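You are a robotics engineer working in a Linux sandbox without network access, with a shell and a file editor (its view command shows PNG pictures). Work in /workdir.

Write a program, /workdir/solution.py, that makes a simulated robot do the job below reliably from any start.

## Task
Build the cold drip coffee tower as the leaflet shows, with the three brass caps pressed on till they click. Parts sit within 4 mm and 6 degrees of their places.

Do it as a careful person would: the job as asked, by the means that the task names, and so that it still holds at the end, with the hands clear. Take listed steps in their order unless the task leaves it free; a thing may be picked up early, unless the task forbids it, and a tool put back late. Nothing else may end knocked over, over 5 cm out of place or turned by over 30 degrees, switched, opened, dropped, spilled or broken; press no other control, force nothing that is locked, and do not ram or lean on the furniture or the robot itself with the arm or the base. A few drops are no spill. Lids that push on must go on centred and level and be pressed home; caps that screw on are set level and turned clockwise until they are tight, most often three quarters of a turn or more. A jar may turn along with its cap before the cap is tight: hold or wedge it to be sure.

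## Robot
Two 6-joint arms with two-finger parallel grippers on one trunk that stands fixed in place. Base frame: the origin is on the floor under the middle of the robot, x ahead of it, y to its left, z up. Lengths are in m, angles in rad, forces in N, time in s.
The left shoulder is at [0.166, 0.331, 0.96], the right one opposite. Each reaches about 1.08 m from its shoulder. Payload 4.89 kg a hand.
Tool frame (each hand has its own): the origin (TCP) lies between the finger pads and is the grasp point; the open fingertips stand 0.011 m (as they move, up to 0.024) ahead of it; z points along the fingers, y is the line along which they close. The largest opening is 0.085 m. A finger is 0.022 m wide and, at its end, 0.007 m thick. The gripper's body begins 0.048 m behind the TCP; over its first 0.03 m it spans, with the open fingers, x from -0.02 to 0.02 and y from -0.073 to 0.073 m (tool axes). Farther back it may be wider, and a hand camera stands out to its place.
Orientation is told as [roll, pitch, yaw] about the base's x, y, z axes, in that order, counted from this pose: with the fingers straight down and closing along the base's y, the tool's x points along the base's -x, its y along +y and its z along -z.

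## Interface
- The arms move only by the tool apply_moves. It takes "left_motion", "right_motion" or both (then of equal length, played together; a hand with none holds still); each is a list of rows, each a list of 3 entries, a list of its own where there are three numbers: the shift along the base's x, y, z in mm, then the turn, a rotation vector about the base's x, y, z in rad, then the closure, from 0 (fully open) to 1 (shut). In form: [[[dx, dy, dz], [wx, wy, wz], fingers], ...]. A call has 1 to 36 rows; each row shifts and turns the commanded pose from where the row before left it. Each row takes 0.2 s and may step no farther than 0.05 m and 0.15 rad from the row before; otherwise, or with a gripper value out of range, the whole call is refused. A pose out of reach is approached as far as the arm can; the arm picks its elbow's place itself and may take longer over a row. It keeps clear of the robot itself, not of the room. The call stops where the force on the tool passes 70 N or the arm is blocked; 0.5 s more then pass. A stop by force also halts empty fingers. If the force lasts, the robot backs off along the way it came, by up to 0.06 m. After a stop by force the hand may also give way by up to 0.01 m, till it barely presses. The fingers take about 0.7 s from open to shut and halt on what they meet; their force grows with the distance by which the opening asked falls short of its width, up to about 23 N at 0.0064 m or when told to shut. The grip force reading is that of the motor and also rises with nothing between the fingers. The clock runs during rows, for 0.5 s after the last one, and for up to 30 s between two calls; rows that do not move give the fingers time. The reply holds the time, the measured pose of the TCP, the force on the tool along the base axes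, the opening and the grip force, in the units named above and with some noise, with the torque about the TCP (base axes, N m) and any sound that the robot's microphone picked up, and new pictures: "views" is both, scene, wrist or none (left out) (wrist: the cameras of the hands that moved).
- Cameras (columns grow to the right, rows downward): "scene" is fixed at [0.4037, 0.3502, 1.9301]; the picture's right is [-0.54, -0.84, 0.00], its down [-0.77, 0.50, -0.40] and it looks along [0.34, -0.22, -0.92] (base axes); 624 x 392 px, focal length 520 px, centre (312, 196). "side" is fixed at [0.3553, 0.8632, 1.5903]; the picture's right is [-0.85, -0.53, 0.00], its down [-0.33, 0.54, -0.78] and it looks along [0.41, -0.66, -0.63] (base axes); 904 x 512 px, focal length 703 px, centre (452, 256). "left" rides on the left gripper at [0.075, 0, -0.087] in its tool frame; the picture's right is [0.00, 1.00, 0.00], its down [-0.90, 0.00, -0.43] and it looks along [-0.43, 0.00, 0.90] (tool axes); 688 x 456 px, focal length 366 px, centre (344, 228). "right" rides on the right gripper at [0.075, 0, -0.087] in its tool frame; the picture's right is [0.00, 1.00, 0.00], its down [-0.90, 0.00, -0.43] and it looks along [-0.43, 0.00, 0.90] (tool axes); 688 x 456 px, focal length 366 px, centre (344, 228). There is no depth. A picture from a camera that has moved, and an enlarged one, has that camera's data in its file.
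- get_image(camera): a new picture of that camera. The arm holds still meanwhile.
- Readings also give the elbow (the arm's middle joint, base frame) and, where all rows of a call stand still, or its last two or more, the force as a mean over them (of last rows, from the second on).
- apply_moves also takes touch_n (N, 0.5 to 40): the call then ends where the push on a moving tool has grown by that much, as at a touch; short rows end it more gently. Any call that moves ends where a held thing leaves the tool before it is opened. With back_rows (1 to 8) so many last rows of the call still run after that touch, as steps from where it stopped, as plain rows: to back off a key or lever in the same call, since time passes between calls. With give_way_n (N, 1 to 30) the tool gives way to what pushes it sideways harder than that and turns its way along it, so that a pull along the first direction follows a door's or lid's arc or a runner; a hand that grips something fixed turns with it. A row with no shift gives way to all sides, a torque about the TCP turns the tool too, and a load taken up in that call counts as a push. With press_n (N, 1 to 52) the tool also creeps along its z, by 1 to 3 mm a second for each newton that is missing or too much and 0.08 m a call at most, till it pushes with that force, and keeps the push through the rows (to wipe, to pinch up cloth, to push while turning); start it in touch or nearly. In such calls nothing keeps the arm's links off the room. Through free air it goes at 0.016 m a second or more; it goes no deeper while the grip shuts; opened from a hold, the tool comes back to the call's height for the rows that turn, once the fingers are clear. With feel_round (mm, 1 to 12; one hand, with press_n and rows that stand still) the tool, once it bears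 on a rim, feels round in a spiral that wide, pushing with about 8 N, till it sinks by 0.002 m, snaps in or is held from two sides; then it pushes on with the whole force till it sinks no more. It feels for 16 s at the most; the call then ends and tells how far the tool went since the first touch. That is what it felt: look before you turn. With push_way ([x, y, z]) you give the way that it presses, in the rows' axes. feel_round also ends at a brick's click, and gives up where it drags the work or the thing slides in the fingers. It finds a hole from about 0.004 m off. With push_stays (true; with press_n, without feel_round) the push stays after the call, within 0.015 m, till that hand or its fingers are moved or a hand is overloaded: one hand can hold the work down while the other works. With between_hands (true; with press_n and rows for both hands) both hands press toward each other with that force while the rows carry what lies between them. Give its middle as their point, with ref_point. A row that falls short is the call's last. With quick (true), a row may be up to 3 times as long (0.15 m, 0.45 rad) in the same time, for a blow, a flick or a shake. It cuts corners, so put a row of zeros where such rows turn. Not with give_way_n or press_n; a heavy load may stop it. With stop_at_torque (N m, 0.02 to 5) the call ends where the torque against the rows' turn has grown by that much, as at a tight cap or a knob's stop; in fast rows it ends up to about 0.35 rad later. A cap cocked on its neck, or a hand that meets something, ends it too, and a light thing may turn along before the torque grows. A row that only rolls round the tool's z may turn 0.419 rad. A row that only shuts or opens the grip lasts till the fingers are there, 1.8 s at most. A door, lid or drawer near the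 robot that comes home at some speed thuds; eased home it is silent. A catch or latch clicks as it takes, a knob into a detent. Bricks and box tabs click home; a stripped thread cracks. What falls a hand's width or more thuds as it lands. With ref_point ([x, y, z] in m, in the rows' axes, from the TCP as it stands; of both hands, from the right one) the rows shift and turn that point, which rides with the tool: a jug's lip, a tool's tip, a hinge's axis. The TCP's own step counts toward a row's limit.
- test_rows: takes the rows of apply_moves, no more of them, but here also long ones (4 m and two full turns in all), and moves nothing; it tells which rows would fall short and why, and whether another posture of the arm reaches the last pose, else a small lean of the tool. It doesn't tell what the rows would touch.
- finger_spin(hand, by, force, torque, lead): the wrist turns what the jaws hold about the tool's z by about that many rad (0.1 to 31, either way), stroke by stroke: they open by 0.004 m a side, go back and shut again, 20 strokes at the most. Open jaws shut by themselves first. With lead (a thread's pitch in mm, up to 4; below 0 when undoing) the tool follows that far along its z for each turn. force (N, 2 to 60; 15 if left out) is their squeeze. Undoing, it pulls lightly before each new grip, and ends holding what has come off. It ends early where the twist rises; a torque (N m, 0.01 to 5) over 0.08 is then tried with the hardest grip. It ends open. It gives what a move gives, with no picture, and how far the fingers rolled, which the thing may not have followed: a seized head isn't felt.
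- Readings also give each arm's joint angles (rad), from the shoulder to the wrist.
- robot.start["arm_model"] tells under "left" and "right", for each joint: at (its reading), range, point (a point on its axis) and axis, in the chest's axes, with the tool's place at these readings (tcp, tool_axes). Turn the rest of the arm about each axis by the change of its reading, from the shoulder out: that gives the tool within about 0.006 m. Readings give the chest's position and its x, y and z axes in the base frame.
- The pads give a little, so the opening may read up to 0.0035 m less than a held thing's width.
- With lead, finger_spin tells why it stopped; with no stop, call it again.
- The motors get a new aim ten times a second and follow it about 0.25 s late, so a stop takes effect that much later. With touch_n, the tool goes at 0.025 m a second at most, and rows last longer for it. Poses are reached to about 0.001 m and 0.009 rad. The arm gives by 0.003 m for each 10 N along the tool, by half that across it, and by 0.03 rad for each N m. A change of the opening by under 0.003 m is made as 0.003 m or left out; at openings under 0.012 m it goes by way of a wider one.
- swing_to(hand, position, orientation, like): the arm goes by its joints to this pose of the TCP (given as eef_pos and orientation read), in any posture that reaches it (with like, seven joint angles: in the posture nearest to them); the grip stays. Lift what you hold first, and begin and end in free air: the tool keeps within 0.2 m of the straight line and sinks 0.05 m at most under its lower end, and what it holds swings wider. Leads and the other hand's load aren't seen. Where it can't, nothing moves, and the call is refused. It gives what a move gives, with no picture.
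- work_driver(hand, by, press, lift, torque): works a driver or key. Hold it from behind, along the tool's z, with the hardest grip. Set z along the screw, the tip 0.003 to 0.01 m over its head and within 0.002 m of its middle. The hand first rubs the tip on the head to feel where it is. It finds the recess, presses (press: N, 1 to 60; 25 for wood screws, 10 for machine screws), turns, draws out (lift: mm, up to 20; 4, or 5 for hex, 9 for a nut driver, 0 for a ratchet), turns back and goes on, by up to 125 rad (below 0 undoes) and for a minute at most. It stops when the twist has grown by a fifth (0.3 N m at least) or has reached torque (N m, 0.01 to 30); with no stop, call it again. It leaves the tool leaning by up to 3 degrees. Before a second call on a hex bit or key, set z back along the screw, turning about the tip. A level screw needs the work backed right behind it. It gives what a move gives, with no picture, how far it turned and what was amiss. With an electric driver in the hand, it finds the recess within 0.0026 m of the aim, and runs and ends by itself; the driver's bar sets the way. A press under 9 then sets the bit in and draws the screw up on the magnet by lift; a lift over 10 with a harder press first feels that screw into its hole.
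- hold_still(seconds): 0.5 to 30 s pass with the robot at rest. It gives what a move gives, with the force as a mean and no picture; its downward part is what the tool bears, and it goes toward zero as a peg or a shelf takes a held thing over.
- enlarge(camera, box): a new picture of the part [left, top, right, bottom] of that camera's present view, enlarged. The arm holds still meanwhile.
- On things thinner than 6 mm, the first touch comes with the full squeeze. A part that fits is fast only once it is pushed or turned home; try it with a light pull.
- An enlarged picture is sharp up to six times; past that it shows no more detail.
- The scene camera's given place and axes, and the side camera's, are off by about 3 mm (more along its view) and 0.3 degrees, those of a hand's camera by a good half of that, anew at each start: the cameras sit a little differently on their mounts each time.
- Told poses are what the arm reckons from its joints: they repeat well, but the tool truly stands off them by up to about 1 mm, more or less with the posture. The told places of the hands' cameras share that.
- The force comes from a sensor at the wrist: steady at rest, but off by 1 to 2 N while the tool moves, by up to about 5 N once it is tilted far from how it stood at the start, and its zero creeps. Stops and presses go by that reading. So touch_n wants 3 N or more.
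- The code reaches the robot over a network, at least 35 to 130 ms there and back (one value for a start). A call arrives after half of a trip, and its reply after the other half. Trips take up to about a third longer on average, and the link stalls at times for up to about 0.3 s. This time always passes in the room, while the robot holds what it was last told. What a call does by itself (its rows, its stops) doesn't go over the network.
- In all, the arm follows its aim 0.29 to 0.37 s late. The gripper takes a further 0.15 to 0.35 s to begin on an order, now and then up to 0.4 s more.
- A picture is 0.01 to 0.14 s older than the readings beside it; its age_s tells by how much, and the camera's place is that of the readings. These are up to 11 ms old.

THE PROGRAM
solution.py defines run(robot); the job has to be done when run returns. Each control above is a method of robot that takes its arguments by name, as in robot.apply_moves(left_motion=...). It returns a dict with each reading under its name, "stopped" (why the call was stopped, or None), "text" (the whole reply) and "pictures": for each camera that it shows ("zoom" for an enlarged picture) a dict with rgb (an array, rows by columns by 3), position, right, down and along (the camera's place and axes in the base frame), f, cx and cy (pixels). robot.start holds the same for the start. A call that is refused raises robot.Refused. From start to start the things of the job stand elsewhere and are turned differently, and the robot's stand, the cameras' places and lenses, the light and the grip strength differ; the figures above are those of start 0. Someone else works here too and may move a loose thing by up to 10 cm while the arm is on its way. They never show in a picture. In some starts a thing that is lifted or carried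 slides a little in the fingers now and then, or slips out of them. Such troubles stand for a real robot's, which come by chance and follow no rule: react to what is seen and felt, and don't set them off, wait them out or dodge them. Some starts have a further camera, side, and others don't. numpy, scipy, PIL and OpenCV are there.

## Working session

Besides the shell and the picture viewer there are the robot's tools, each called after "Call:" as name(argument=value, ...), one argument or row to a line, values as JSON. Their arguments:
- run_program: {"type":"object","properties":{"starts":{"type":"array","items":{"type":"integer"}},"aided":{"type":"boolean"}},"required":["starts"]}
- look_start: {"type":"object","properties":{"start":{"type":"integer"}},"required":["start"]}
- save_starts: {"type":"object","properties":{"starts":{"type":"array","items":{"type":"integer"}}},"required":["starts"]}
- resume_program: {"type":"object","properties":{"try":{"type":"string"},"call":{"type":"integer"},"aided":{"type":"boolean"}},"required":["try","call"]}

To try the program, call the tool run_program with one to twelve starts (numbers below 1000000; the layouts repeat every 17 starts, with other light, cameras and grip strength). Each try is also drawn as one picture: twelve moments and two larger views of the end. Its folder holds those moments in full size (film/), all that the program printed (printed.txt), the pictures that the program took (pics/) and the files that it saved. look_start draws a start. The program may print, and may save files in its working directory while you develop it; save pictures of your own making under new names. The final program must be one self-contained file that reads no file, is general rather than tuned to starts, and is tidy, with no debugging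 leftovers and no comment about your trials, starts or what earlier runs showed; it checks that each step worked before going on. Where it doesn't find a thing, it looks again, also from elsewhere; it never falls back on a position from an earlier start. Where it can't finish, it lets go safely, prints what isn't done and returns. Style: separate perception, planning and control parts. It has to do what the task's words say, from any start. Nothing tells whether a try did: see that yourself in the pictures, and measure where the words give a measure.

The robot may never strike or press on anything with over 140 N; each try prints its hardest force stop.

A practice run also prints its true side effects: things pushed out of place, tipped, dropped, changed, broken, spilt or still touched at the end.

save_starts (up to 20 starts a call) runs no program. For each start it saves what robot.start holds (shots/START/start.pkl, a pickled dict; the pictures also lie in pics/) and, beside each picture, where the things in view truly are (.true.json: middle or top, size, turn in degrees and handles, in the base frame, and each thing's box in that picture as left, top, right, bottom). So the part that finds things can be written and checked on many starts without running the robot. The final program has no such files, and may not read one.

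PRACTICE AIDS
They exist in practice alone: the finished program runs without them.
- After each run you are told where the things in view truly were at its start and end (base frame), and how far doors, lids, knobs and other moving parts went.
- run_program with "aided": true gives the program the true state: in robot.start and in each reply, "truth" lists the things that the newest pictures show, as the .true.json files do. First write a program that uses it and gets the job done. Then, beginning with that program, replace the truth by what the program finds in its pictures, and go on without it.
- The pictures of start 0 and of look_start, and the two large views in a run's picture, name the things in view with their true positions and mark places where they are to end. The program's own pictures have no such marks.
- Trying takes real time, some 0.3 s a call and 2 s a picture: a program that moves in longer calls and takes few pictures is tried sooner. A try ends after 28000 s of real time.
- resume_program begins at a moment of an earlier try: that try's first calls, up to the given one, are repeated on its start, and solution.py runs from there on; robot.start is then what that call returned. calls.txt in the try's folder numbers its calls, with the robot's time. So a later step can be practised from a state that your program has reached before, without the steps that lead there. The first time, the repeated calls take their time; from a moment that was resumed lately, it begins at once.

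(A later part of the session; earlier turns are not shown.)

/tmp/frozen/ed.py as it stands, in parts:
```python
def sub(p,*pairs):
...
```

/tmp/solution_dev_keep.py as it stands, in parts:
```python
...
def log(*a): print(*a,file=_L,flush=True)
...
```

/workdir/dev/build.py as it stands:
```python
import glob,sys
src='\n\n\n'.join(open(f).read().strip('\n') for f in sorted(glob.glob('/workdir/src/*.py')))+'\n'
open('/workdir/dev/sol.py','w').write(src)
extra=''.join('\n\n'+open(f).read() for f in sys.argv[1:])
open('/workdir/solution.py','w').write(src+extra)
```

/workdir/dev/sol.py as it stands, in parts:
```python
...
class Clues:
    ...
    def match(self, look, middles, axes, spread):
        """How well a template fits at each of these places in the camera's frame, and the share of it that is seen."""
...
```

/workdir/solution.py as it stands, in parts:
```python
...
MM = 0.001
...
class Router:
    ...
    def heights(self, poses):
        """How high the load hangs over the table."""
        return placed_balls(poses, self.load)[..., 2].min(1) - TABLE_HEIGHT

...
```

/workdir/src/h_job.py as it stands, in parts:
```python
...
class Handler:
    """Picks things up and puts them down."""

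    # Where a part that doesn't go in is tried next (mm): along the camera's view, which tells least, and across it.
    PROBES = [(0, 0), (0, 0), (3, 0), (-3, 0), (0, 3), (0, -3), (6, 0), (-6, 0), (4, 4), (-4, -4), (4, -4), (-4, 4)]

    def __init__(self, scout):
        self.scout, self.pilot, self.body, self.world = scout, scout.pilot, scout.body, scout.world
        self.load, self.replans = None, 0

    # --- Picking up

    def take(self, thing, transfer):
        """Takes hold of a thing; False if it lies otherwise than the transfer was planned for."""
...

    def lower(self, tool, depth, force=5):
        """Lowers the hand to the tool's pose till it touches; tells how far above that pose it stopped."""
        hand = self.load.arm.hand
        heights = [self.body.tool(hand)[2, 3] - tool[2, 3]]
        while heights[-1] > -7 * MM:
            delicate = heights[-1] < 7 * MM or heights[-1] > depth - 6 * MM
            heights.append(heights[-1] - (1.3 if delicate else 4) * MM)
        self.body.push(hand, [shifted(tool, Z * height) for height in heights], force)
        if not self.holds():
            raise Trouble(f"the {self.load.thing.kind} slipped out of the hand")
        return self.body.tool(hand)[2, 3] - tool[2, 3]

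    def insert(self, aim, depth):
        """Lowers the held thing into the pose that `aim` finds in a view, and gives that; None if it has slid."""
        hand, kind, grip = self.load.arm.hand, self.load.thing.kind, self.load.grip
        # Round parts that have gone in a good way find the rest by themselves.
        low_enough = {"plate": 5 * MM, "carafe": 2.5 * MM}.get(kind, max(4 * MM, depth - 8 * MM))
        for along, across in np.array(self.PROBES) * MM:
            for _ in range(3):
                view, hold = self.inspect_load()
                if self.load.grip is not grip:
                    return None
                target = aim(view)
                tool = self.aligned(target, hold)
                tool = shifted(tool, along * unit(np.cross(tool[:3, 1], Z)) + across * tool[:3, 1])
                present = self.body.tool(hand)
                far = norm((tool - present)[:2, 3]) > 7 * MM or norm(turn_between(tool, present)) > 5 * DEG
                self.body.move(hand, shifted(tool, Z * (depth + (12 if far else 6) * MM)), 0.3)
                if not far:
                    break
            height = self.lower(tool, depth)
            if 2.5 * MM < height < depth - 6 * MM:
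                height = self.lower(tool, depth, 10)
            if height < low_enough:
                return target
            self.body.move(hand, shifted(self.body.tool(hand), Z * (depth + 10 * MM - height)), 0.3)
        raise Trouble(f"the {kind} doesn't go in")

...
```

```bash
cd /workdir; cat src/g_control.py; grep -n "depth" src/f_planning.py
```

```text
# ============================================================================
# Control
# ============================================================================

class Trouble(Exception):
    """Something didn't go as planned; the job takes stock and tries again."""


class NoWay(Trouble):
    """There is no free way for an arm; it hasn't moved."""


class Hopeless(Exception):
    """The job can't be finished."""


MOST_ROWS, ROW_SHIFT, ROW_TURN = 36, 0.044, 0.13


def eased(length):
    """Shares of a way that would take `length` rows at full speed, with a gentle start and end."""
    for count in itertools.count(1):
        speeds = np.minimum(np.minimum(np.arange(count), np.arange(count)[::-1]) / 2.5 + 0.2, 1)
        if speeds.sum() >= length:
            return np.cumsum(speeds) / speeds.sum()


def straight(start, end, pace=1.0):
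    length = max(apart(start, end) / ROW_SHIFT, norm(turn_between(start, end)) / ROW_TURN)
    return [blend(start, end, share) for share in eased(length / pace)]


def swept(arm, start, end, pace):
    """The tool's poses, row by row, while the joints go evenly from start to end."""
    joints = np.linspace(start, end, 60)
    poses = arm.poses(joints)
    turns = Rotation.from_matrix(poses[1:, :3, :3] @ poses[:-1, :3, :3].transpose(0, 2, 1)).magnitude()
    rows = np.max([norm(np.diff(poses[:, :3, 3], axis=0)) / ROW_SHIFT, turns / ROW_TURN,
                   np.abs(np.diff(joints, axis=0)).max(1) / 0.2], 0)
    marks = np.r_[0, np.cumsum(rows + 1e-9)]
    shares = np.interp(eased(marks[-1] / pace) * marks[-1], marks, np.linspace(0, 1, len(marks)))
    return list(arm.poses(start + shares[:, None] * (end - start)))


class Body:
    """The robot: its readings, its moves and its pictures."""

    def __init__(self, robot):
        self.robot, self.reading = robot, robot.start
        self.closures = {hand: 1 - min(self.opening(hand) / FULL_OPENING, 1) for hand in HANDS}
        self.mounts, self.greys = dict.fromkeys(HANDS, CAMERA_MOUNT), {}
        self.slipped, self.sounds = False, []

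    def tool(self, hand):
        rotation = Rotation.from_euler("xyz", self.reading[f"{hand}_orientation"]).as_matrix()
        return frame(self.reading[f"{hand}_eef_pos"], rotation @ FINGERS_DOWN)

    def joints(self, hand):
        return np.delete(self.reading[f"{hand}_joint angles"], 2)

    def arm(self, hand):
        return Arm(hand, bool(self.joints(hand)[4] < 0))

    def opening(self, hand):
        return self.reading[f"{hand}_grip_width"]

    @property
    def clicked(self):
        return bool({"click", "snap"} & set(self.sounds))

    def call(self, control, **arguments):
        try:
            reply = getattr(self.robot, control)(**arguments)
        except self.robot.Refused as refusal:
            raise Trouble(f"the robot refused a move ({refusal})") from None
        self.reading = {**self.reading, **reply}
        self.sounds += reply.get("heard", "").replace(",", " ").split()
        self.slipped |= "left the tool" in (reply["stopped"] or "")
        return reply

    def follow(self, paths, **options):
        """Leads each hand through its poses, one a row; tells why the move was stopped, if it was."""
        count = max(map(len, paths.values()))
        for rows in np.array_split(np.arange(count), -(-count // MOST_ROWS)):
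            motions = {}
            for hand, path in paths.items():
                poses = [self.tool(hand)] + [path[min(row, len(path) - 1)] for row in rows]
                motions[f"{hand}_motion"] = [
                    [((after - before)[:3, 3] / MM).tolist(), turn_between(before, after).tolist(), self.closures[hand]]
                    for before, after in zip(poses, poses[1:])]
            stopped = self.call("apply_moves", **motions, **options)["stopped"]
            if stopped:
                return stopped
        return None

    def go(self, paths, **options):
        """Like follow, for moves that must arrive."""
        stopped = self.follow(paths, **options)
        for hand, path in paths.items():
            if stopped or apart(self.tool(hand), path[-1]) > 6 * MM:
                raise Trouble(f"the {hand} hand didn't arrive ({stopped})")

    def move(self, hand, pose, pace=0.5):
        self.go({hand: straight(self.tool(hand), pose, pace)})

    def feel_along(self, hand, pose, force):
        """Goes slowly straight to a pose, and gives up at a touch."""
        start = self.tool(hand)
        count = int(apart(start, pose) / (4.5 * MM)) + 2
        self.go({hand: [blend(start, pose, share) for share in np.linspace(0, 1, count)[1:]]}, touch_n=force)

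    def push(self, hand, path, force):
        """Follows a path till the hand pushes with this force, and eases off again."""
        if not self.follow({hand: path}, touch_n=force) and apart(self.tool(hand), path[-1]) > 2 * MM:
            self.follow({hand: [shifted(self.tool(hand), (self.tool(hand) - path[-1])[:3, 3])]})

    def press_down(self, hand, force):
        depths = np.linspace(0, 5 + 0.8 * force, 30)[1:] * MM
        self.push(hand, [shifted(self.tool(hand), -Z * depth) for depth in depths], force)

    def travel(self, arm, corners, pace):
        path = []
        for start, end in zip(corners, corners[1:]):
            leg = swept(arm, start, end, pace)
            if path and len(path + leg) > MOST_ROWS:
                self.go({arm.hand: path})
                path = []
            path += leg
        self.go({arm.hand: path})

    def swing(self, arm):
        """Swings an arm's wrist over, into the posture of this one."""
        pose = arm.poses(arm.threshold[None])[0]
        angles = Rotation.from_matrix(pose[:3, :3] @ FINGERS_DOWN).as_euler("xyz")
        self.call("swing_to", hand=arm.hand, position=pose[:3, 3].tolist(), orientation=angles.tolist(),
                  like=np.insert(arm.threshold, 2, 0).tolist())
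        if self.arm(arm.hand) != arm:
            raise Trouble(f"the {arm.hand} wrist didn't swing over")

    def stand(self, hand, rows=1, **options):
        motion = [[[0, 0, 0], [0, 0, 0], self.closures[hand]]] * rows
        return self.call("apply_moves", **{f"{hand}_motion": motion}, **options)

    def set_fingers(self, hand, opening):
        closure = float(np.clip(1 - opening / FULL_OPENING, 0, 1))
        if abs(closure - self.closures[hand]) > 0.01:
            self.closures[hand] = closure
            self.stand(hand)
            self.slipped = False

    def seen_tool(self, hand, picture):
        """The tool's pose for a picture of its camera, whose axes are told more finely than the tool's own."""
        axes = np.c_[picture["right"], picture["down"], picture["along"]] @ CAMERA_MOUNT[:3, :3].T
        return frame(self.tool(hand)[:3, 3], Rotation.from_matrix(axes).as_matrix())

    def hand_balls(self, hand, tool):
        return placed_balls(tool[None], hand_balls(min(round(self.opening(hand), 3), FULL_OPENING)))[0]

    def look(self, hand):
        """A view from a hand's camera, and the tool's pose in it."""
        picture = self.stand(hand, views="wrist")["pictures"][hand]
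        tool = self.seen_tool(hand, picture)
        return View(picture, tool @ self.mounts[hand], self.hand_balls(hand, tool)[:-3], self.greys.get(hand)), tool

    def overlook(self):
        """A view from the fixed camera."""
        picture = self.call("get_image", camera="scene")["pictures"]["scene"]
        camera = frame(picture["position"], np.c_[picture["right"], picture["down"], picture["along"]])
        balls = [self.hand_balls(hand, self.tool(hand)) for hand in HANDS]
        balls += [self.arm(hand).balls(self.joints(hand)[None])[0] for hand in HANDS]
        return View(picture, camera, np.vstack(balls), self.greys.get("scene"))
253:    """One arm takes a thing to a pose; `depth` is how far the thing goes into or onto something there."""
258:    depth: float
291:    """Poses, with their depths, in which a thing can be put down for a while."""
293:        depth = RACK_DEPTHS.get(kind, 0) * MM
294:        yield from ((slot @ turn(Z * yaw), depth) for yaw in np.arange(0, 360, 90 if kind == "plate" else 360) * DEG)
324:def best_transfer(picks, target, others, depth, limit=np.inf):
329:            place = Site(pick.arm, Thing(pick.thing.kind, target), others, pick.grips, depth)
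333:                best = Transfer(pick.arm, grip, access, target, depth, limit)
337:def plan_transfers(thing, others, target, depth, later=()):
347:        direct = None if later else best_transfer(picks, target, others, depth, least - surcharge)
352:            second = best_transfer(regrip, target, later or others, depth, limit - LEAST_PARKING)
366:            for pose, depth in table_places(thing.kind, lean, others):
367:                transfer = best_transfer(picks, pose, others, depth)
373:def plan_putting(load, target, depth, others):
376:        found = common_grip([Site(load.arm, Thing(load.thing.kind, target), others, [load.grip], depth, 5, leeway)])
```

```bash
cd /workdir; grep -n "leaflet_steps" src/*.py; sed -n 140,384p src/b_shapes.py
```

```text
src/b_shapes.py:369:def leaflet_steps(base):
src/h_job.py:366:        self.built, self.steps = {}, leaflet_steps(Thing("base", np.eye(4)))
src/h_job.py:479:            base.placed, self.built, self.steps = True, {"base": base, **self.built}, leaflet_steps(base)
        self.middle, self.radius = (self.low + self.high) / 2, norm(self.high - self.low) / 2

    @cached_property
    def skin(self):
        return np.vstack([solid.skin() for solid in self.solids])

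    def distance(self, points, within, opaque=False):
        """Signed distances of the points, cut off at `within`."""
        distance = np.full(len(points), float(within))
        for solid in self.solids:
            if not (opaque and solid.colour == "glass"):
                near = np.all((points > solid.corners[0] - within) & (points < solid.corners[1] + within), 1)
                distance[near] = np.minimum(distance[near], solid.distance(points[near]))
        return distance

    def outline(self, eye):
        """Points, tangents, outward directions and weights of the edges that a camera at the eye may see."""
        edges = [(points + solid.at, tangents, unit(points * [1, 1, 0]), np.full(len(points), solid.trust))
                 for solid in self.solids if solid.trust for points, tangents in solid.edges(eye)]
        return [np.concatenate(column) for column in zip(*edges)]


def pin(length, chamfer, at):
    return Lathe("brass", [(0, 0), (5, 0), (5, length - chamfer), (5 - chamfer, length), (0, length)], at)


def post(colour, length):
    body = [(0, 17), (6, 17), (6, 0), (11.5, 0), (11.5, 20), (10.3, 23), (11.5, 26), (11.5, length - 26),
            (10.3, length - 23), (11.5, length - 20), (11.5, length), (0, length)]
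    return Shape(Lathe(colour, body), pin(27, 2, (0, 0, length)))


def band(colour, inner, outer, low, high, at=(0, 0, 0)):
    return Lathe(colour, [(inner, low), (outer, low), (outer, high), (inner, high)], at)


def glass(profile):
    return Lathe("glass", profile, trust=0.35)


PINS = [(-70, -66), (70, -66), (0, 73)]
RACK_SLOTS = {"globe": (0, 115, 32), "chamber": (0, 15, 21), "funnel": (0, -70, 48), "needle": (0, -135, 5)}
POST_SLOTS = [(x, y, 10) for x in (-60, 0, 60) for y in (-30, 30)]
STAND_HEIGHT = 25

SHAPES = {
    "base": Shape(Block("walnut", (196, 196, 20), trust=0.25), band("brass", 38, 42, 20, 24),
                  *[pin(15, 1.5, (x, y, 20)) for x, y in PINS]),
    "plate": Shape(Block("walnut", (180, 180, 12), holes=[(0, 0, 28.7)] + [(x, y, 6) for x, y in PINS])),
    "long post": post("walnut", 135),
    "short post": post("beech", 105),
    "carafe": Shape(glass([(0, 0), (34, 0), (36, 2), (36, 36), (26.3, 64), (26.3, 82), (23.7, 82),
                           (23.7, 64), (33.4, 36), (33.4, 3), (0, 3)]), band("black", 26, 27, 66, 77)),
    "funnel": Shape(Lathe("steel", [(3, 0), (5, 0), (6, 8), (22.5, 20), (22.5, 26), (28, 26), (28, 40), (24, 40),
                                    (24, 28), (20, 27), (20, 21), (3, 9)])),
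    "chamber": Shape(glass([(2.5, 0), (4.5, 0), (6, 9), (27.5, 21), (27.5, 80), (25, 80), (25, 22), (2.5, 10)]),
                     band("brass", 27.5, 34, 45, 50)),
    "sieve": Shape(Lathe("black", [(0, 0), (22, 0), (23.6, 5), (23.6, 50), (28, 50), (28, 62), (22, 62), (22, 4),
                                   (0, 4)])),
    "spreader": Shape(Lathe("white", [(0, 0), (18.5, 0), (20.3, 2), (20.3, 7), (27, 7), (27, 10), (7, 10), (8, 23),
                                      (6, 25), (0, 25)])),
    "cap": Shape(Lathe("brass", [(0, 17), (6.2, 17), (6.2, 0), (11, 0), (11, 3), (10.2, 4.2), (11, 6), (11, 18),
                                 (8.8, 23.5), (3.5, 27.5), (0, 28)])),
    "globe": Shape(glass([(3, 0), (5, 0), (6, 9), (27, 21), (27, 40), (42.5, 57), (46, 75), (41, 93), (26.8, 109),
                          (26.8, 122), (24.5, 122), (24.5, 108), (39, 92), (44, 75), (40.5, 58), (25, 41),
                          (25, 22), (3, 10)]), band("brass", 27, 34, 34, 39)),
    "stopper": Shape(Lathe("beech", [(4, 0), (21.5, 0), (23.6, 2.5), (23.6, 7), (29, 7), (29, 18), (28, 19),
                                     (5.8, 19), (4, 16)])),
    "needle": Shape(Lathe("brass", [(0, 0), (1.5, 0), (3, 5), (3, 100), (10, 100), (10, 114), (8, 116), (0, 116)])),
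    "glass rack": Shape(Block("white", (90, 330, 10), (0, 0, 56),
                              holes=[(0, 115, 28.5), (0, 15, 28.5), (0, -70, 20), (0, -135, 4)]),
                        Block(None, (90, 10, 56), (0, -160, 0), trust=0.3),
                        Block(None, (90, 10, 56), (0, 160, 0), trust=0.3),
                        band(None, 4, 10, 66, 105, (0, -135, 0))),
    "post rack": Shape(Block("white", (170, 110, 10)), *[Lathe(None, [(0, 0), (5, 0), (5, 15), (0, 15)], slot, 0)
                                                         for slot in POST_SLOTS]),
    "stand": Shape(*[Block("white", (210, 12, STAND_HEIGHT), (0, y, 0)) for y in (-45, 45)]),
    "leaflet": Shape(Block("white", (297, 420, 4))),
}
# What tells the square boards' quarter turns apart.
SHAPES["base marks"] = Shape(*SHAPES["base"].solids[2:])
SHAPES["plate marks"] = Shape(*[Lathe(None, [(0, 11.8), (6, 12), (0, 12)], (x, y, 0)) for x, y in PINS])

# For the things that aren't round: the turn about the upright after which they look much the same.
YAW_PERIODS = {"base": np.pi / 2, "plate": np.pi / 2, "glass rack": np.pi, "post rack": np.pi, "stand": np.pi,
               "leaflet": 2 * np.pi}


@cache
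def rest_pose(kind, lean=0):
    """The pose of a thing that rests on a level at this lean (degrees), with its middle over the origin."""
    pose, shape = turn(Y * lean * DEG), SHAPES[kind]
    return shifted(pose, -carry(pose, shape.hull)[:, 2].min() * Z - carry(pose, shape.middle) * [1, 1, 0])


# The leans (degrees) at which things come to rest on a level after a fall, the likeliest first.
REST_LEANS = {"long post": (90, 0), "short post": (90, 0), "carafe": (102, 90, 0, 180), "funnel": (48, 180, 0),
              "chamber": (75, 102, 60, 180, 0), "sieve": (85, 0, 180), "spreader": (0, 145, 180), "cap": (90, 0),
              "globe": (68, 80, 110, 180, 0), "stopper": (0, 180, 90), "needle": (86, 0), "plate": (0,), "base": (0,)}


# ============================================================================
# Models: the things on the table, and the leaflet's steps
# ============================================================================

# The height of the table top, the x of its near edge, and the y of its sides.
TABLE_HEIGHT, TABLE_EDGE, TABLE_SIDE = 0.74, 0.6, 0.6


@dataclass(eq=False)
class Thing:
    """A part of the kit or a fixture; `placed` once it is built into the tower."""
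    kind: str
    pose: np.ndarray
    placed: bool = False

    @property
    def shape(self):
        return SHAPES[self.kind]

    @property
    def position(self):
        return self.pose[:3, 3]

    @property
    def middle(self):
        return carry(self.pose, self.shape.middle)

    @property
    def bottom(self):
        return carry(self.pose, self.shape.hull)[:, 2].min()

    def moved(self, motion):
        return Thing(self.kind, motion @ self.pose)


def distance_to(things, points, within, opaque=False):
    """The signed distance of each point from the nearest thing, cut off at `within`."""
    distance, (x, y, z) = np.full(len(points), float(within)), points.T.copy()
    for thing in things:
        box = carry(thing.pose, thing.shape.box)
        low, high = box.min(0) - within, box.max(0) + within
        near = np.flatnonzero((z < high[2]) & (y > low[1]) & (y < high[1]) & (x > low[0]) & (x < high[0]))
        if len(near):
            local = (points[near] - thing.position) @ thing.pose[:3, :3]
            distance[near] = np.minimum(distance[near], thing.shape.distance(local, within, opaque))
    return distance


def let_down(thing, others, most):
    """The thing after a straight fall of at most so far, till it bears on the table or on one of the others."""
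    falls = np.arange(0, most, 0.5 * MM)
    points = (carry(thing.pose, thing.shape.skin) - np.outer(falls, Z)[:, None]).reshape(-1, 3)
    room = np.minimum(distance_to(others, points, 2 * MM), points[:, 2] - TABLE_HEIGHT).reshape(len(falls), -1).min(1)
    return thing.moved(frame(-Z * falls[np.cumprod(room > min(room[0], 0) - 0.3 * MM).sum() - 1]))


# What is to be found, in the order in which one thing's pixels are best told from the next one's.
KIT = {"base": 1, "plate": 2, "leaflet": 1, "glass rack": 1, "short post": 3, "long post": 3, "globe": 1,
       "funnel": 1, "needle": 1, "sieve": 1, "chamber": 1, "carafe": 1, "stopper": 1, "spreader": 1, "cap": 3}
FIXTURES = ("leaflet", "glass rack", "post rack", "stand")


class World:
    """The things on the table as far as they are known, and the lost ones as they would lie after a straight fall."""

    def __init__(self, things=()):
        self.things, self.lost = list(things), []

    def all(self, kind, placed=None):
        return [thing for thing in self.things if thing.kind == kind and placed in (None, thing.placed)]

    def without(self, *things):
        return [thing for thing in self.things if thing not in things]

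    def missing(self):
        return {kind: count - len(self.all(kind)) for kind, count in KIT.items() if len(self.all(kind)) < count}

    def lose(self, thing):
        self.things.remove(thing)
        self.lost.append(let_down(thing, self.things, 0.4))

    def free_slots(self, kind):
        """The empty places in racks and on stands that are made for this kind of thing."""
        if kind == "plate":
            slots = [stand.pose @ frame(Z * STAND_HEIGHT * MM) for stand in self.all("stand")]
        elif kind.endswith("post"):
            slots = [rack.pose @ frame(np.array(slot) * MM) for rack in self.all("post rack") for slot in POST_SLOTS]
        elif kind in RACK_SLOTS:
            slots = [rack.pose @ frame(np.array(RACK_SLOTS[kind]) * MM) for rack in self.all("glass rack")]
        else:
            slots = []
        taken = [thing.position for thing in self.things if thing.kind not in FIXTURES]
        return [slot for slot in slots if all(norm(position - slot[:3, 3]) > 20 * MM for position in taken)]

    def add(self, thing):
        """Adds a thing, and the stand or rack that it shows the place of."""
        self.things.append(thing)
        on_stand = abs(thing.position[2] - TABLE_HEIGHT - STAND_HEIGHT * MM) < 5 * MM
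        if thing.kind == "plate" and on_stand and len(self.all("stand")) < KIT["plate"]:
            pose = upright(np.r_[thing.position[:2], TABLE_HEIGHT], yaw_of(thing.pose) + np.pi / 2)
            self.things.append(Thing("stand", pose))
        posts = self.all("long post") + self.all("short post")
        if len(posts) == len(POST_SLOTS) and not self.all("post rack"):
            places = np.array([post.position[:2] for post in posts])
            lengthwise = np.linalg.svd(places - places.mean(0))[2][0]
            pose = upright(np.r_[places.mean(0), TABLE_HEIGHT], np.arctan2(*lengthwise[::-1]))
            self.things.append(Thing("post rack", pose))


@dataclass(frozen=True)
class Step:
    """A step of the leaflet: a kind of part, what bears it, its foot's place on that (mm) and how deep it goes in."""
    name: str
    kind: str
    bearers: tuple
    seat: tuple
    depth: float

    def target(self, built):
        """The part's pose in the tower, from the parts built in so far."""
        feet = np.array([carry(built[name].pose, np.array(self.seat) * MM) for name in self.bearers])
        if len(feet) == 1:
            return upright(feet[0])
        holes = np.array(PINS) * MM @ [1, 1j]
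        yaw = np.angle(np.vdot(holes - holes.mean(), feet[:, :2] @ [1, 1j]))
        return upright(feet.mean(0), yaw) @ frame((-holes.mean().real, -holes.mean().imag, 0))


def leaflet_steps(base):
    """The leaflet's steps in their order; of three like parts the farthest goes first."""
    corners = sorted(range(3), key=lambda k: -carry(base.pose, np.r_[PINS[k], 0] * MM)[0])
    return [Step("carafe", "carafe", ("base",), (0, 0, 20), 4),
            Step("funnel", "funnel", ("carafe",), (0, 0, 56), 26),
            *[Step(f"long post {k}", "long post", ("base",), (*PINS[k], 20), 15) for k in corners],
            Step("lower plate", "plate", tuple(f"long post {k}" for k in range(3)), (0, 0, 135), 27),
            Step("chamber", "chamber", ("lower plate",), (0, 0, -33), 45),
            Step("sieve", "sieve", ("chamber",), (0, 0, 30), 50),
            Step("spreader", "spreader", ("sieve",), (0, 0, 55), 7),
            *[Step(f"short post {k}", "short post", (f"long post {k}",), (0, 0, 147), 15) for k in corners],
            Step("upper plate", "plate", tuple(f"short post {k}" for k in range(3)), (0, 0, 105), 27),
            *[Step(f"cap {k}", "cap", (f"short post {k}",), (0, 0, 117), 15) for k in corners],
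            Step("globe", "globe", ("upper plate",), (0, 0, -22), 34),
            Step("stopper", "stopper", ("globe",), (0, 0, 115), 7),
            Step("needle", "needle", ("stopper",), (0, 0, -81), 100)]
```

```bash
cd /workdir; sed -n 248,400p src/f_planning.py
```

```text
            return totals[index], sites[0].grips[index], accesses


@dataclass
class Transfer:
    """One arm takes a thing to a pose; `depth` is how far the thing goes into or onto something there."""
    arm: Arm
    grip: Grip
    pick: Access
    target: np.ndarray
    depth: float
    cost: float


RACK_DEPTHS = {"globe": 34, "chamber": 45, "funnel": 18, "needle": 100, "long post": 15, "short post": 15}
# The leans at which things are put down on the bare table.
TABLE_LEANS = {"plate": 0, "carafe": 0, "sieve": 0, "spreader": 0, "stopper": 0, "cap": 90, "long post": 90,
               "short post": 90, "needle": 86, "funnel": 48, "chamber": 75, "globe": 70}


def free_spots(kind, others, count):
    """Places on the table with room for a thing and for a hand over it, by preference well away from the edge."""
    spots = grid(np.arange(0.66, 0.9, 0.02), np.arange(-0.5, 0.5, 0.02), [TABLE_HEIGHT])
    columns = (spots[:, None] + np.outer([0.008, 0.03, 0.06, 0.16, 0.28], Z)).reshape(-1, 3)
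    room = distance_to(others, columns, 0.2).reshape(len(spots), -1).min(1)
    breadth = norm(SHAPES[kind].hull[:, :2]).max()
    inland = spots[:, 0] - TABLE_EDGE
    merits = np.minimum(room, breadth + 0.09) + 0.7 * np.minimum(inland, 0.15) - 0.15 * np.abs(spots[:, 1])
    merits[np.minimum(room, inland) <= breadth + 30 * MM] = -np.inf
    for _ in range(count):
        if np.isfinite(merits.max()):
            spot = spots[np.argmax(merits)]
            merits[norm(spots - spot) < 0.11] = -np.inf
            yield spot


def table_places(kind, lean, others):
    yaws = (0, 90, 180, 270) if kind == "plate" else (180, 135, 225, 90, 270, 0) if lean else (0,)
    for spot in free_spots(kind, others, 5):
        yield from ((upright(spot, yaw * DEG) @ rest_pose(kind, lean), 0.0) for yaw in yaws)


def parking_places(kind, others):
    """Poses, with their depths, in which a thing can be put down for a while."""
    for slot in World(others).free_slots(kind):
        depth = RACK_DEPTHS.get(kind, 0) * MM
        yield from ((slot @ turn(Z * yaw), depth) for yaw in np.arange(0, 360, 90 if kind == "plate" else 360) * DEG)
    yield from table_places(kind, TABLE_LEANS[kind], others)


ARMS = [Arm(hand) for hand in HANDS]
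ALL_ARMS = ARMS + [Arm(hand, flipped=True) for hand in HANDS]
# Ever wider searches for a way to pick a thing up: arms, manners of grip with their steps in spin, leeway, surcharge.
SEARCHES = [(ARMS, {"usual": 15}, 0, 0), (ARMS, {"endwise": 5, "fine": 5, "spare": 10}, 0, 0),
            (ALL_ARMS, {"endwise": 1.5, "fine": 6, "spare": 6}, 3 * MM, 8)]
# A transfer to a parking place counts for less than its cost, but never for nothing.
GOOD_TRANSFER, PARKING_REBATE, LEAST_PARKING = 6.0, 2.0, 0.5


def pick_sites(thing, others, search=SEARCHES[0]):
    arms, manners, leeway, _ = search
    skews = (0, 10, -10, 20, -20) if leeway and thing.kind == "cap" else (0,)
    sites = [Site(arm, thing, others, grips, 0, step, leeway, skews).narrowed()
             for arm in arms for manner, step in manners.items() for grips in grip_sets(thing.kind, manner)]
    return sorted(filter(None, sites), key=lambda site: site.costs.min())


def pick_cost(thing, others):
    """How hard it is to pick the thing up at all."""
    best = np.inf
    for search in SEARCHES:
        for site in pick_sites(thing, others, search) if best > GOOD_TRANSFER + search[3] else []:
            best = min(best, (common_grip([site], best) or [np.inf])[0] + search[3])
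    return best


def best_transfer(picks, target, others, depth, limit=np.inf):
    """The cheapest transfer from one of the sites to the target pose."""
    best = None
    for pick in picks:
        if pick.costs.min() < limit:
            place = Site(pick.arm, Thing(pick.thing.kind, target), others, pick.grips, depth)
            found = common_grip([pick, place], limit)
            if found:
                limit, grip, (access, _) = found
                best = Transfer(pick.arm, grip, access, target, depth, limit)
    return best


def plan_transfers(thing, others, target, depth, later=()):
    """The transfers that bring a thing to its target: straight there, or else by way of a parking place.

    With `later`, the things that will stand about when its turn comes, it is parked now in any case.
    """
    best, least = [], np.inf
    for search in SEARCHES:
        surcharge = search[3]
        picks = pick_sites(thing, others, search) if least > GOOD_TRANSFER + surcharge + 1 else []
        picks = [site for site in picks if common_grip([site], least - surcharge)]
        direct = None if later else best_transfer(picks, target, others, depth, least - surcharge)
        if direct:
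            best, least = [direct], direct.cost + surcharge
        for pose, sunk in parking_places(thing.kind, [*others, *later]) if picks and least > GOOD_TRANSFER else []:
            limit, regrip = least - surcharge, pick_sites(Thing(thing.kind, pose), later or others)
            second = best_transfer(regrip, target, later or others, depth, limit - LEAST_PARKING)
            first = second and best_transfer(picks, pose, others, sunk, limit - second.cost + PARKING_REBATE)
            if first:
                best, least = [first, second], max(first.cost - PARKING_REBATE, LEAST_PARKING) + second.cost + surcharge
                if second.cost < GOOD_TRANSFER:
                    break
    return best


def plan_righting(thing, others):
    """For a thing that no plan suits: a transfer to a free place, as nearly upright as the hand can turn it."""
    for search in SEARCHES:
        picks = [site for site in pick_sites(thing, others, search) if common_grip([site])]
        for lean in sorted((0, 30, 55, 75, 90), reverse=thing.kind == "cap") if picks else ():
            for pose, depth in table_places(thing.kind, lean, others):
                transfer = best_transfer(picks, pose, others, depth)
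                if transfer:
                    return transfer
    return None


def plan_putting(load, target, depth, others):
    """How the hand gets at the target with the thing as it holds it; None if it can't."""
    for leeway in (0, 3 * MM):
        found = common_grip([Site(load.arm, Thing(load.thing.kind, target), others, [load.grip], depth, 5, leeway)])
        if found:
            return found[2][0]
    return None


def plan_setting_down(load, tool, others):
    """Poses of the tool, the best first, in which it all but sets its load down on a free place, however that sits."""
    thing, options = Thing(load.thing.kind, tool @ inverse(load.hold)), []
    rightings = [np.eye(4), turn(Rotation.align_vectors(-Z, tool[:3, 2])[0].as_rotvec())]
    stands = World(others).free_slots("plate") if thing.kind == "plate" else []
    spots = [*free_spots(thing.kind, others, 5), *(stand[:3, 3] for stand in stands)]
    for spot, righting, yaw in itertools.product(spots, rightings, steps(180, 30) * DEG):
        motion = upright(spot, yaw) @ righting @ frame(-thing.middle)
        balls, bottom = placed_balls((motion @ tool)[None], hand_balls(load.grip.width))[0], thing.moved(motion).bottom
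        lowest = min(bottom, np.min(balls[:, 2] - balls[:, 3]))
        low = shifted(motion @ tool, Z * (spot[2] + 10 * MM - lowest))
        joints = load.arm.joints(np.array([shifted(low, Z * height) for height in np.linspace(0, 0.08, 5)]))
        cost = strain(joints, spare_room(load.arm, joints, load.grip.width, others)).max()
        if np.isfinite(cost):
            options.append((cost + 40 * (bottom - lowest) + 0.5 * norm(turn_between(tool, low)), low))
    return [low for _, low in sorted(options, key=lambda option: option[0])]


def plan_leaving(load, tool, others):
```

```bash
cd /workdir; cat dev/dbg.py | head -120; ls runs/*/log.txt | wc -l; f=$(ls runs/*/log.txt | tail -1); echo $f; grep -n -i "lower\|height" $f | head -40
```

```text
# ---- development wrapper (never part of the final file)
import time, pickle, traceback, os, re
_L=open('log.txt','w'); _S=dict(n=0,truth=None,t=0,job=None,recs=[],t0=time.time(),c0=time.process_time())
np.set_printoptions(precision=1,suppress=True,linewidth=200)
def log(*a): print(*a,file=_L,flush=True)
_NAMES={'tower base':'base','tower plate':'plate','drip funnel':'funnel','coffee chamber':'chamber','filter sieve':'sieve','drip spreader':'spreader','water globe':'globe','globe stopper':'stopper'}
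def _wrap(cls,name,before=None,after=None):
    f=getattr(cls,name) if cls else globals()[name]
    def g(*a,**k):
        if before: before(*a,**k)
        r=f(*a,**k)
        if after: after(r,*a,**k)
        return r
    setattr(cls,name,g) if cls else globals().__setitem__(name,g)
def _call(r,self,control,**k):
    _S['n']+=1; _S['t']=r.get('t',_S['t'])
    for c,pic in r.get('pictures',{}).items(): _S['truth']=r.get('truth'); _S[c]=_S.get(c,0)+1; pic['name']='%s%d'%(c,_S[c])
    if control in('get_image','enlarge','test_rows'): return
    h='left' if 'left_motion' in k else 'right'
    extra={a:b for a,b in r.items() if not re.match('left|right|chest|t$|text|pictures|stopped|truth',a)}
    if r['stopped'] or extra or 'press_n' in k: log('    #%d t=%.0f'%(_S['n'],_S['t']),{a:b for a,b in k.items() if 'motion' not in a},'|',(r['stopped'] or '').split(';')[0].replace('the force on the tool changed by as much as was asked','touch'),extra,'F',r.get(h+'_force'),'z %.1f'%(r[h+'_eef_pos'][2]/MM))
_wrap(Body,'call',after=_call)
def _true(th):
    T=_S['truth']; T=T['things'] if isinstance(T,dict) else T or []
    c=[t for t in T if _NAMES.get(t['name'],t['name'])==th.kind]
    if not c: return ''
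    t=min(c,key=lambda t:norm(np.array(t['centre'])-th.middle)); 
    return 'err %s tilt %s'%((th.middle-t['centre'])/MM,t['tilt'])
def _show(tag,r,parts,v,others,pivot):
    p=parts[-1]; q=p.moved(r.motion)
    log('     ',tag,v.picture.get('name'),p.kind,len(parts),'d',(carry(r.motion,pivot)-pivot)/MM,'w%.1f'%(norm(turn_between(np.eye(4),r.motion))/DEG),'sup %.2f n %d'%(r.support,r.seen),'lean %.1f'%(lean_of(q.pose)/DEG),_true(q))
    _S['recs'].append(dict(tag=tag,name=v.picture.get('name'),camera=v.camera,blockers=v.blockers,grey=v.grey,parts=[(t.kind,t.pose) for t in parts],others=[(t.kind,t.pose) for t in others],motion=r.motion,truth=_S['truth']))
import sys
def _fit(r,self,freedom,*a,**k):
    who=sys._getframe(2).f_code.co_name
    if who in('grasp','verify','fit_bearers','fit_illusion'): _show(who,r,self.parts,self.views[0],self.others,freedom.pivot)
_wrap(EdgeFitter,'fit',after=_fit)
_wrap(None,'fit_in_hand',after=lambda r,th,tool,o,v,others,usual: _show('SLID' if r[1] else 'hand',r[0],[th],v,others,th.position))
def _conf(r,th,views,others,*a):
    if sys._getframe(2).f_code.co_name=='take': _show('pre c%.2f'%r.colour,Fit(r.thing.pose@inverse(th.pose),r.support),[th],views[0],others,th.middle)
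    elif _S['job'].built: log('      sight',th.kind,r.thing.middle/MM,'lean %.0f yaw %.0f sup %.2f col %.2f ov %.2f'%(lean_of(r.thing.pose)/DEG,np.arctan2(*r.thing.pose[1::-1,2])/DEG,r.support,r.colour,r.overlap),_true(r.thing))
_wrap(None,'confirm',after=_conf)
def _tilt(g):
    z=g.hold[:3,2]; x=g.hold[:3,0]; return 'E' if abs(g.hold[2,1])>.9 else round(np.degrees(np.arctan2(-x[2],-z[2])))
def _desc(p): return '+'.join(f'{x.arm.hand[0]}{"F"*x.arm.flipped}{_tilt(x.grip)}/h{x.grip.hold[2,3]/MM:.0f}/{x.cost:.1f}' for x in p) or 'FAIL'
_wrap(None,'plan_transfers',after=lambda r,th,*a,**k: log('  plan',th.kind,th.middle/MM,_desc(r)))
def _step(self,step):
    log('STEP',step.name,'#%d t=%.0f real=%.0f cpu=%.0f'%(_S['n'],_S['t'],time.time()-_S['t0'],time.process_time()-_S['c0']))
    pickle.dump(dict(things=[(t.kind,t.pose,t.placed) for t in self.world.things],built={k:self.world.things.index(v) for k,v in self.built.items() if v in self.world.things},mounts=self.body.mounts,greys=self.body.greys,closures=self.body.closures),open('state%03d.pkl'%_S['n'],'wb'))
    pickle.dump(_S['recs'],open('recs.pkl','wb'))
_wrap(Job,'fit_part',before=_step)
_wrap(Handler,'lower',after=lambda r,self,*a,**k: log('    lowered to %.1f'%(r/MM),'lateral',(self.body.tool(self.load.arm.hand)-a[0])[:2,3]/MM))
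_wrap(Pilot,'look_at',after=lambda r,self,p,*a,**k: log('  look',p.mean(0)/MM,len(p),r and (r.picture['name'],r.eye/MM),self.world.missing()))
_wrap(Body,'set_fingers',after=lambda r,self,h,o: o==0 and log('    shut #%d'%_S['n'],self.opening(h)/MM,self.reading[h+'_grasp_force']))
_wrap(Trouble,'__init__',before=lambda self,*a: log('  !! #%d'%_S['n'],*a))
_wrap(Job,'__init__',after=lambda r,self,robot: _S.update(job=self))
def _vrec(v): return dict(name=v.picture.get('name'),camera=v.camera,blockers=v.blockers,grey=v.grey)
def _truths(kinds):
    T=_S['truth']; T=T['things'] if isinstance(T,dict) else T or []
    return [t for t in T if _NAMES.get(t['name'],t['name']) in kinds]
_recover=Scout.recover
def _recover2(self,lost):
    w=self.world; n=_S['n']; rec=_S['rec']=dict(things=[(t.kind,t.pose) for t in w.things],lost={lost.kind:[lost.pose]},far=[],views=[],truth=[],missing={lost.kind:1})
    before=list(w.things); c0=time.process_time()
    try: _recover(self,lost)
    finally:
        rec['found']=[(t.kind,t.pose) for t in w.things if t not in before]; pickle.dump(rec,open('search%03d.pkl'%n,'wb'))
        loose={(tuple(t['centre']),t['tilt']) for t in rec['truth'] if all(norm(b.middle-t['centre'])>12*MM for b in before if b.kind==lost.kind)}
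        log('  SEARCH',n,lost.kind,'from',lost.middle/MM,'looks',len(rec['views']),'cpu %.0f'%(time.process_time()-c0),'found',[(Thing(k,p).middle/MM,round(lean_of(p)/DEG)) for k,p in rec['found']],'truth',list(loose)[:3])
Scout.recover=_recover2
def _added(r,self,view):
    _S['rec']['views'].append(_vrec(view)); _S['rec']['truth']+=_truths([self.kind])
    for g in self.guesses[:1]:
        e=np.hstack([c.rate(self.kind,g[None,:3],self.axes(g[None]),1,128) for c in self.clues])
        log('      best',g[:3]/MM,'lean %.0f'%(norm(g[3:5])/DEG),' '.join('%.0f(%.0f)'%(100*a,10*b) for a,b in e.T if b>.2))
_wrap(Hunt,'add',after=_added)
def _noway0(r,th,others):
    if not r:
        j=_S['job']; st=j.steps_left()[0]
        pickle.dump(dict(kind=th.kind,pose=th.pose,others=[(t.kind,t.pose) for t in others],target=st.target(j.built),depth=st.depth*MM),open('noway%03d.pkl'%_S['n'],'wb'))
    else: log('  righting',_desc([r]),'lean %.0f'%(lean_of(r.target)/DEG))
_wrap(None,'plan_righting',after=_noway0)
RESUME=None
def _resume(self):
    j=_S['job']; s=pickle.load(open(RESUME,'rb')); self.world.things[:]=[Thing(*t) for t in s['things']]
    j.built.update({k:self.world.things[i] for k,i in s['built'].items()}); self.body.mounts,self.body.greys,self.body.closures=s['mounts'],s['greys'],s['closures']
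_run=run
def run(robot):
    if RESUME: Scout.survey=_resume
    try: _run(robot)
    except Exception: traceback.print_exc(limit=-4); traceback.print_exc(file=_L)
    log('END #%d t=%.0f real=%.0f cpu=%.0f'%(_S['n'],_S['t'],time.time()-_S['t0'],time.process_time()-_S['c0']))
    pickle.dump(_S['recs'],open('recs.pkl','wb'))
    print('built',len(_S['job'].built)-1,'t=%.0f'%_S['t'])
125
runs/033_start84/log.txt
12:    lowered to 0.1 lateral [-0.5  0.4]
28:    lowered to 0.7 lateral [0.4 0.1]
41:    lowered to 0.2 lateral [-0.6 -0.5]
54:    lowered to -0.1 lateral [ 0.6 -0.5]
67:    lowered to 0.1 lateral [0.4 0.4]
69:STEP lower plate #101 t=242 real=449 cpu=35
89:    lowered to 0.2 lateral [ 0.3 -0.1]
102:    lowered to 0.0 lateral [ 0.4 -0.3]
115:    lowered to 0.3 lateral [ 0.  -0.3]
128:    lowered to -0.1 lateral [-0.1 -1. ]
141:    lowered to 0.3 lateral [-0.  0.]
154:    lowered to 0.4 lateral [-0.7 -0.5]
167:    lowered to 0.1 lateral [0.1 0.2]
178:    lowered to 6.0 lateral [0.5 0.1]
182:    lowered to 0.4 lateral [-0.5 -0.2]
204:    lowered to 0.2 lateral [-0.9 -0.2]
217:    lowered to 1.5 lateral [-0.5 -0.2]
231:    lowered to 1.7 lateral [-0.2 -0.4]
248:    lowered to 1.7 lateral [-0.1  0.1]
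261:    lowered to -2.9 lateral [ 0.1 -0. ]
276:    lowered to 1.8 lateral [-0.7 -0. ]
287:    lowered to 0.7 lateral [-0.1 -0.2]
300:    lowered to -1.0 lateral [-0.7 -0.9]
313:    lowered to -0.0 lateral [ 0.6 -0.2]
```

```bash
cd /workdir; cat > /tmp/h1.py <<'E'
import glob,re,collections
R=collections.defaultdict(list)
for f in sorted(glob.glob('runs/0[23]*/log.txt')):
    step=None; seq=[]; park=False
    def flush():
        if step and seq: R[step+(' park' if park else '')].append((f.split('/')[1],seq))
    for l in open(f):
        m=re.match(r'STEP (.*?)( \d)? #',l)
        if m: flush(); step=m.group(1); seq=[]; park=False
        if l.startswith('  plan') and '+' in l: park=True
        m=re.match(r'\s+lowered to (\S+)',l)
        if m: seq.append(float(m.group(1)))
    flush()
for k in R:
    if k.split()[0] in('chamber','globe','funnel') or 'park' in k:
        single=[s[0] for _,s in R[k] if len(s)==1]
        print(k,len(R[k]),'single',sorted(single)[:3],sorted(single)[-8:])
        for n,s in R[k]:
            if len(s)>1: print('    ',n,s)
E
python /tmp/h1.py
```

```text
funnel park 11 single [-0.1] [-0.1]
     020_start0 [0.6, 0.2]
     022_start6 [1.5, -1.0]
     023_start17 [0.8, -0.3]
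     023_start23 [0.8, -0.4]
     026_start34 [1.0, -0.2]
     027_start40 [0.6, 1.0]
     028_start51 [0.3, -0.2]
     028_start57 [0.8, -0.6]
     032_start68 [0.8, -0.1]
     033_start74 [0.9, -0.3]
chamber 99 single [-1.8, -0.6, -0.4] [0.3, 0.3, 0.4, 0.4, 0.4, 0.4, 0.6, 0.8]
     020_start13 [23.8, 0.2]
     023_start20 [22.8, 0.7]
     025_start13 [24.0, 0.5]
     026_start29 [24.1, 23.7]
     026_start35 [22.9, 0.1]
     026_start35 [23.2, 0.2]
     026_start35 [23.1, 0.5]
     027_start48 [23.8, 10.4]
     028_start51 [23.9, -0.5]
     032_start61 [23.5, -0.3]
     032_start64 [23.7, -0.2]
     033_start78 [23.8, 0.2]
     033_start79 [23.5, 12.4]
upper plate park 63 single [-1.2, -0.9, -0.8] [0.2, 0.2, 0.2, 0.4, 0.4, 0.7, 0.8, 0.9]
     033_start84 [6.0, 0.4]
globe 85 single [-1.6, -1.0, -0.6] [0.3, 0.4, 0.4, 0.5, 0.5, 0.6, 0.8, 1.8]
     023_start20 [12.3, -0.3]
     023_start23 [13.9, 0.3]
     025_start13 [13.3, 0.2]
     025_start15 [13.6, 0.8]
     026_start32 [11.6, 11.5]
     028_start58 [13.1, 13.2]
     028_start59 [15.3, 14.1]
     030_start59 [14.5, 14.3]
     032_start62 [12.4, 0.0]
     032_start65 [13.6, 13.3]
     032_start72 [13.4, -0.0]
     033_start77 [12.7, -0.1]
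funnel 78 single [-0.4, -0.4, -0.0] [1.1, 1.1, 1.1, 1.2, 1.3, 1.3, 1.5, 1.5]
cap park 38 single [-4.2, -1.5, -1.3] [0.1, 0.2, 0.4, 0.4, 0.7, 0.7, 0.8, 2.0]
spreader park 6 single [-0.3, -0.3, 0.0] [-0.3, -0.3, 0.0, 0.1, 0.1, 0.2]
stopper park 4 single [-0.2, 0.3, 0.7] [-0.2, 0.3, 0.7, 1.3]
carafe park 1 single [-2.0] [-2.0]
long post park 3 single [-0.5, 0.1] [-0.5, 0.1]
     026_start33 [8.6, 0.1]
short post park 1 single [-0.5] [-0.5]
needle park 1 single [-0.3] [-0.3]
chamber park 1 single [0.5] [0.5]
globe park 8 single [-2.9, -0.5, -0.4] [-2.9, -0.5, -0.4, -0.3, -0.3, -0.0, 0.1, 0.6]
```

```bash
cd /workdir; cat > /tmp/e36.py <<'E'
import sys; sys.path.insert(0,'dev')
from ed import sub
sub('src/h_job.py',
("""    PROBES = [(0, 0), (0, 0), (3, 0), (-3, 0), (0, 3), (0, -3), (6, 0), (-6, 0), (4, 4), (-4, -4), (4, -4), (-4, 4)]
""","""    PROBES = [(0, 0), (0, 0), (-3, 0), (3, 0), (0, 3), (0, -3), (-6, 0), (6, 0), (4, 4), (-4, -4), (4, -4), (-4, 4)]
    # The glasses that fit their holes closely: how far above their seats (mm) their shoulders pass the rim.
    SHOULDERS = {"chamber": 24, "globe": 13}
"""),
("""    def lower(self, tool, depth, force=5):
        \"\"\"Lowers the hand to the tool's pose till it touches; tells how far above that pose it stopped.\"\"\"
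""","""    def lower(self, tool, rim, force=5):
        \"\"\"Lowers the hand to a pose till it touches, slowest at the rim's height; tells how far above it stopped.\"\"\"
"""),
("""            delicate = heights[-1] < 7 * MM or heights[-1] > depth - 6 * MM
""","""            delicate = heights[-1] < 7 * MM or -6 * MM < heights[-1] - rim < 13 * MM
"""),
("""        # Round parts that have gone in a good way find the rest by themselves.
        low_enough = {"plate": 5 * MM, "carafe": 2.5 * MM}.get(kind, max(4 * MM, depth - 8 * MM))
        for along, across in np.array(self.PROBES) * MM:
""","""        rim = min(depth, self.SHOULDERS.get(kind, np.inf) * MM)
        # Round parts that have gone in a good way find the rest by themselves.
        low_enough = {"plate": 5 * MM, "carafe": 2.5 * MM, "chamber": 4 * MM}.get(kind, max(4 * MM, rim - 8 * MM))
        for along, across in np.array(self.PROBES) * (0.5 if kind in self.SHOULDERS else 1) * MM:
"""),
("""            height = self.lower(tool, depth)
            if 2.5 * MM < height < depth - 6 * MM:
                height = self.lower(tool, depth, 10)
""","""            height = self.lower(tool, rim)
            if 2.5 * MM < height < rim - 6 * MM:
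                height = self.lower(tool, rim, 10)
"""))
E
python /tmp/e36.py && python dev/build.py && diff /tmp/solution_035.py solution.py; awk 'length>120' solution.py | wc -l; python -c "import solution"
```

```text
2463c2463,2465
<     PROBES = [(0, 0), (0, 0), (3, 0), (-3, 0), (0, 3), (0, -3), (6, 0), (-6, 0), (4, 4), (-4, -4), (4, -4), (-4, 4)]
---
>     PROBES = [(0, 0), (0, 0), (-3, 0), (3, 0), (0, 3), (0, -3), (-6, 0), (6, 0), (4, 4), (-4, -4), (4, -4), (-4, 4)]
>     # The glasses that fit their holes closely: how far above their seats (mm) their shoulders pass the rim.
>     SHOULDERS = {"chamber": 24, "globe": 13}
2567,2568c2569,2570
<     def lower(self, tool, depth, force=5):
<         """Lowers the hand to the tool's pose till it touches; tells how far above that pose it stopped."""
---
>     def lower(self, tool, rim, force=5):
>         """Lowers the hand to a pose till it touches, slowest at the rim's height; tells how far above it stopped."""
2572c2574
<             delicate = heights[-1] < 7 * MM or heights[-1] > depth - 6 * MM
---
>             delicate = heights[-1] < 7 * MM or -6 * MM < heights[-1] - rim < 13 * MM
2581a2584
>         rim = min(depth, self.SHOULDERS.get(kind, np.inf) * MM)
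2583,2584c2586,2587
<         low_enough = {"plate": 5 * MM, "carafe": 2.5 * MM}.get(kind, max(4 * MM, depth - 8 * MM))
<         for along, across in np.array(self.PROBES) * MM:
---
>         low_enough = {"plate": 5 * MM, "carafe": 2.5 * MM, "chamber": 4 * MM}.get(kind, max(4 * MM, rim - 8 * MM))
>         for along, across in np.array(self.PROBES) * (0.5 if kind in self.SHOULDERS else 1) * MM:
2597,2599c2600,2602
<             height = self.lower(tool, depth)
<             if 2.5 * MM < height < depth - 6 * MM:
<                 height = self.lower(tool, depth, 10)
---
>             height = self.lower(tool, rim)
>             if 2.5 * MM < height < rim - 6 * MM:
>                 height = self.lower(tool, rim, 10)
0
```

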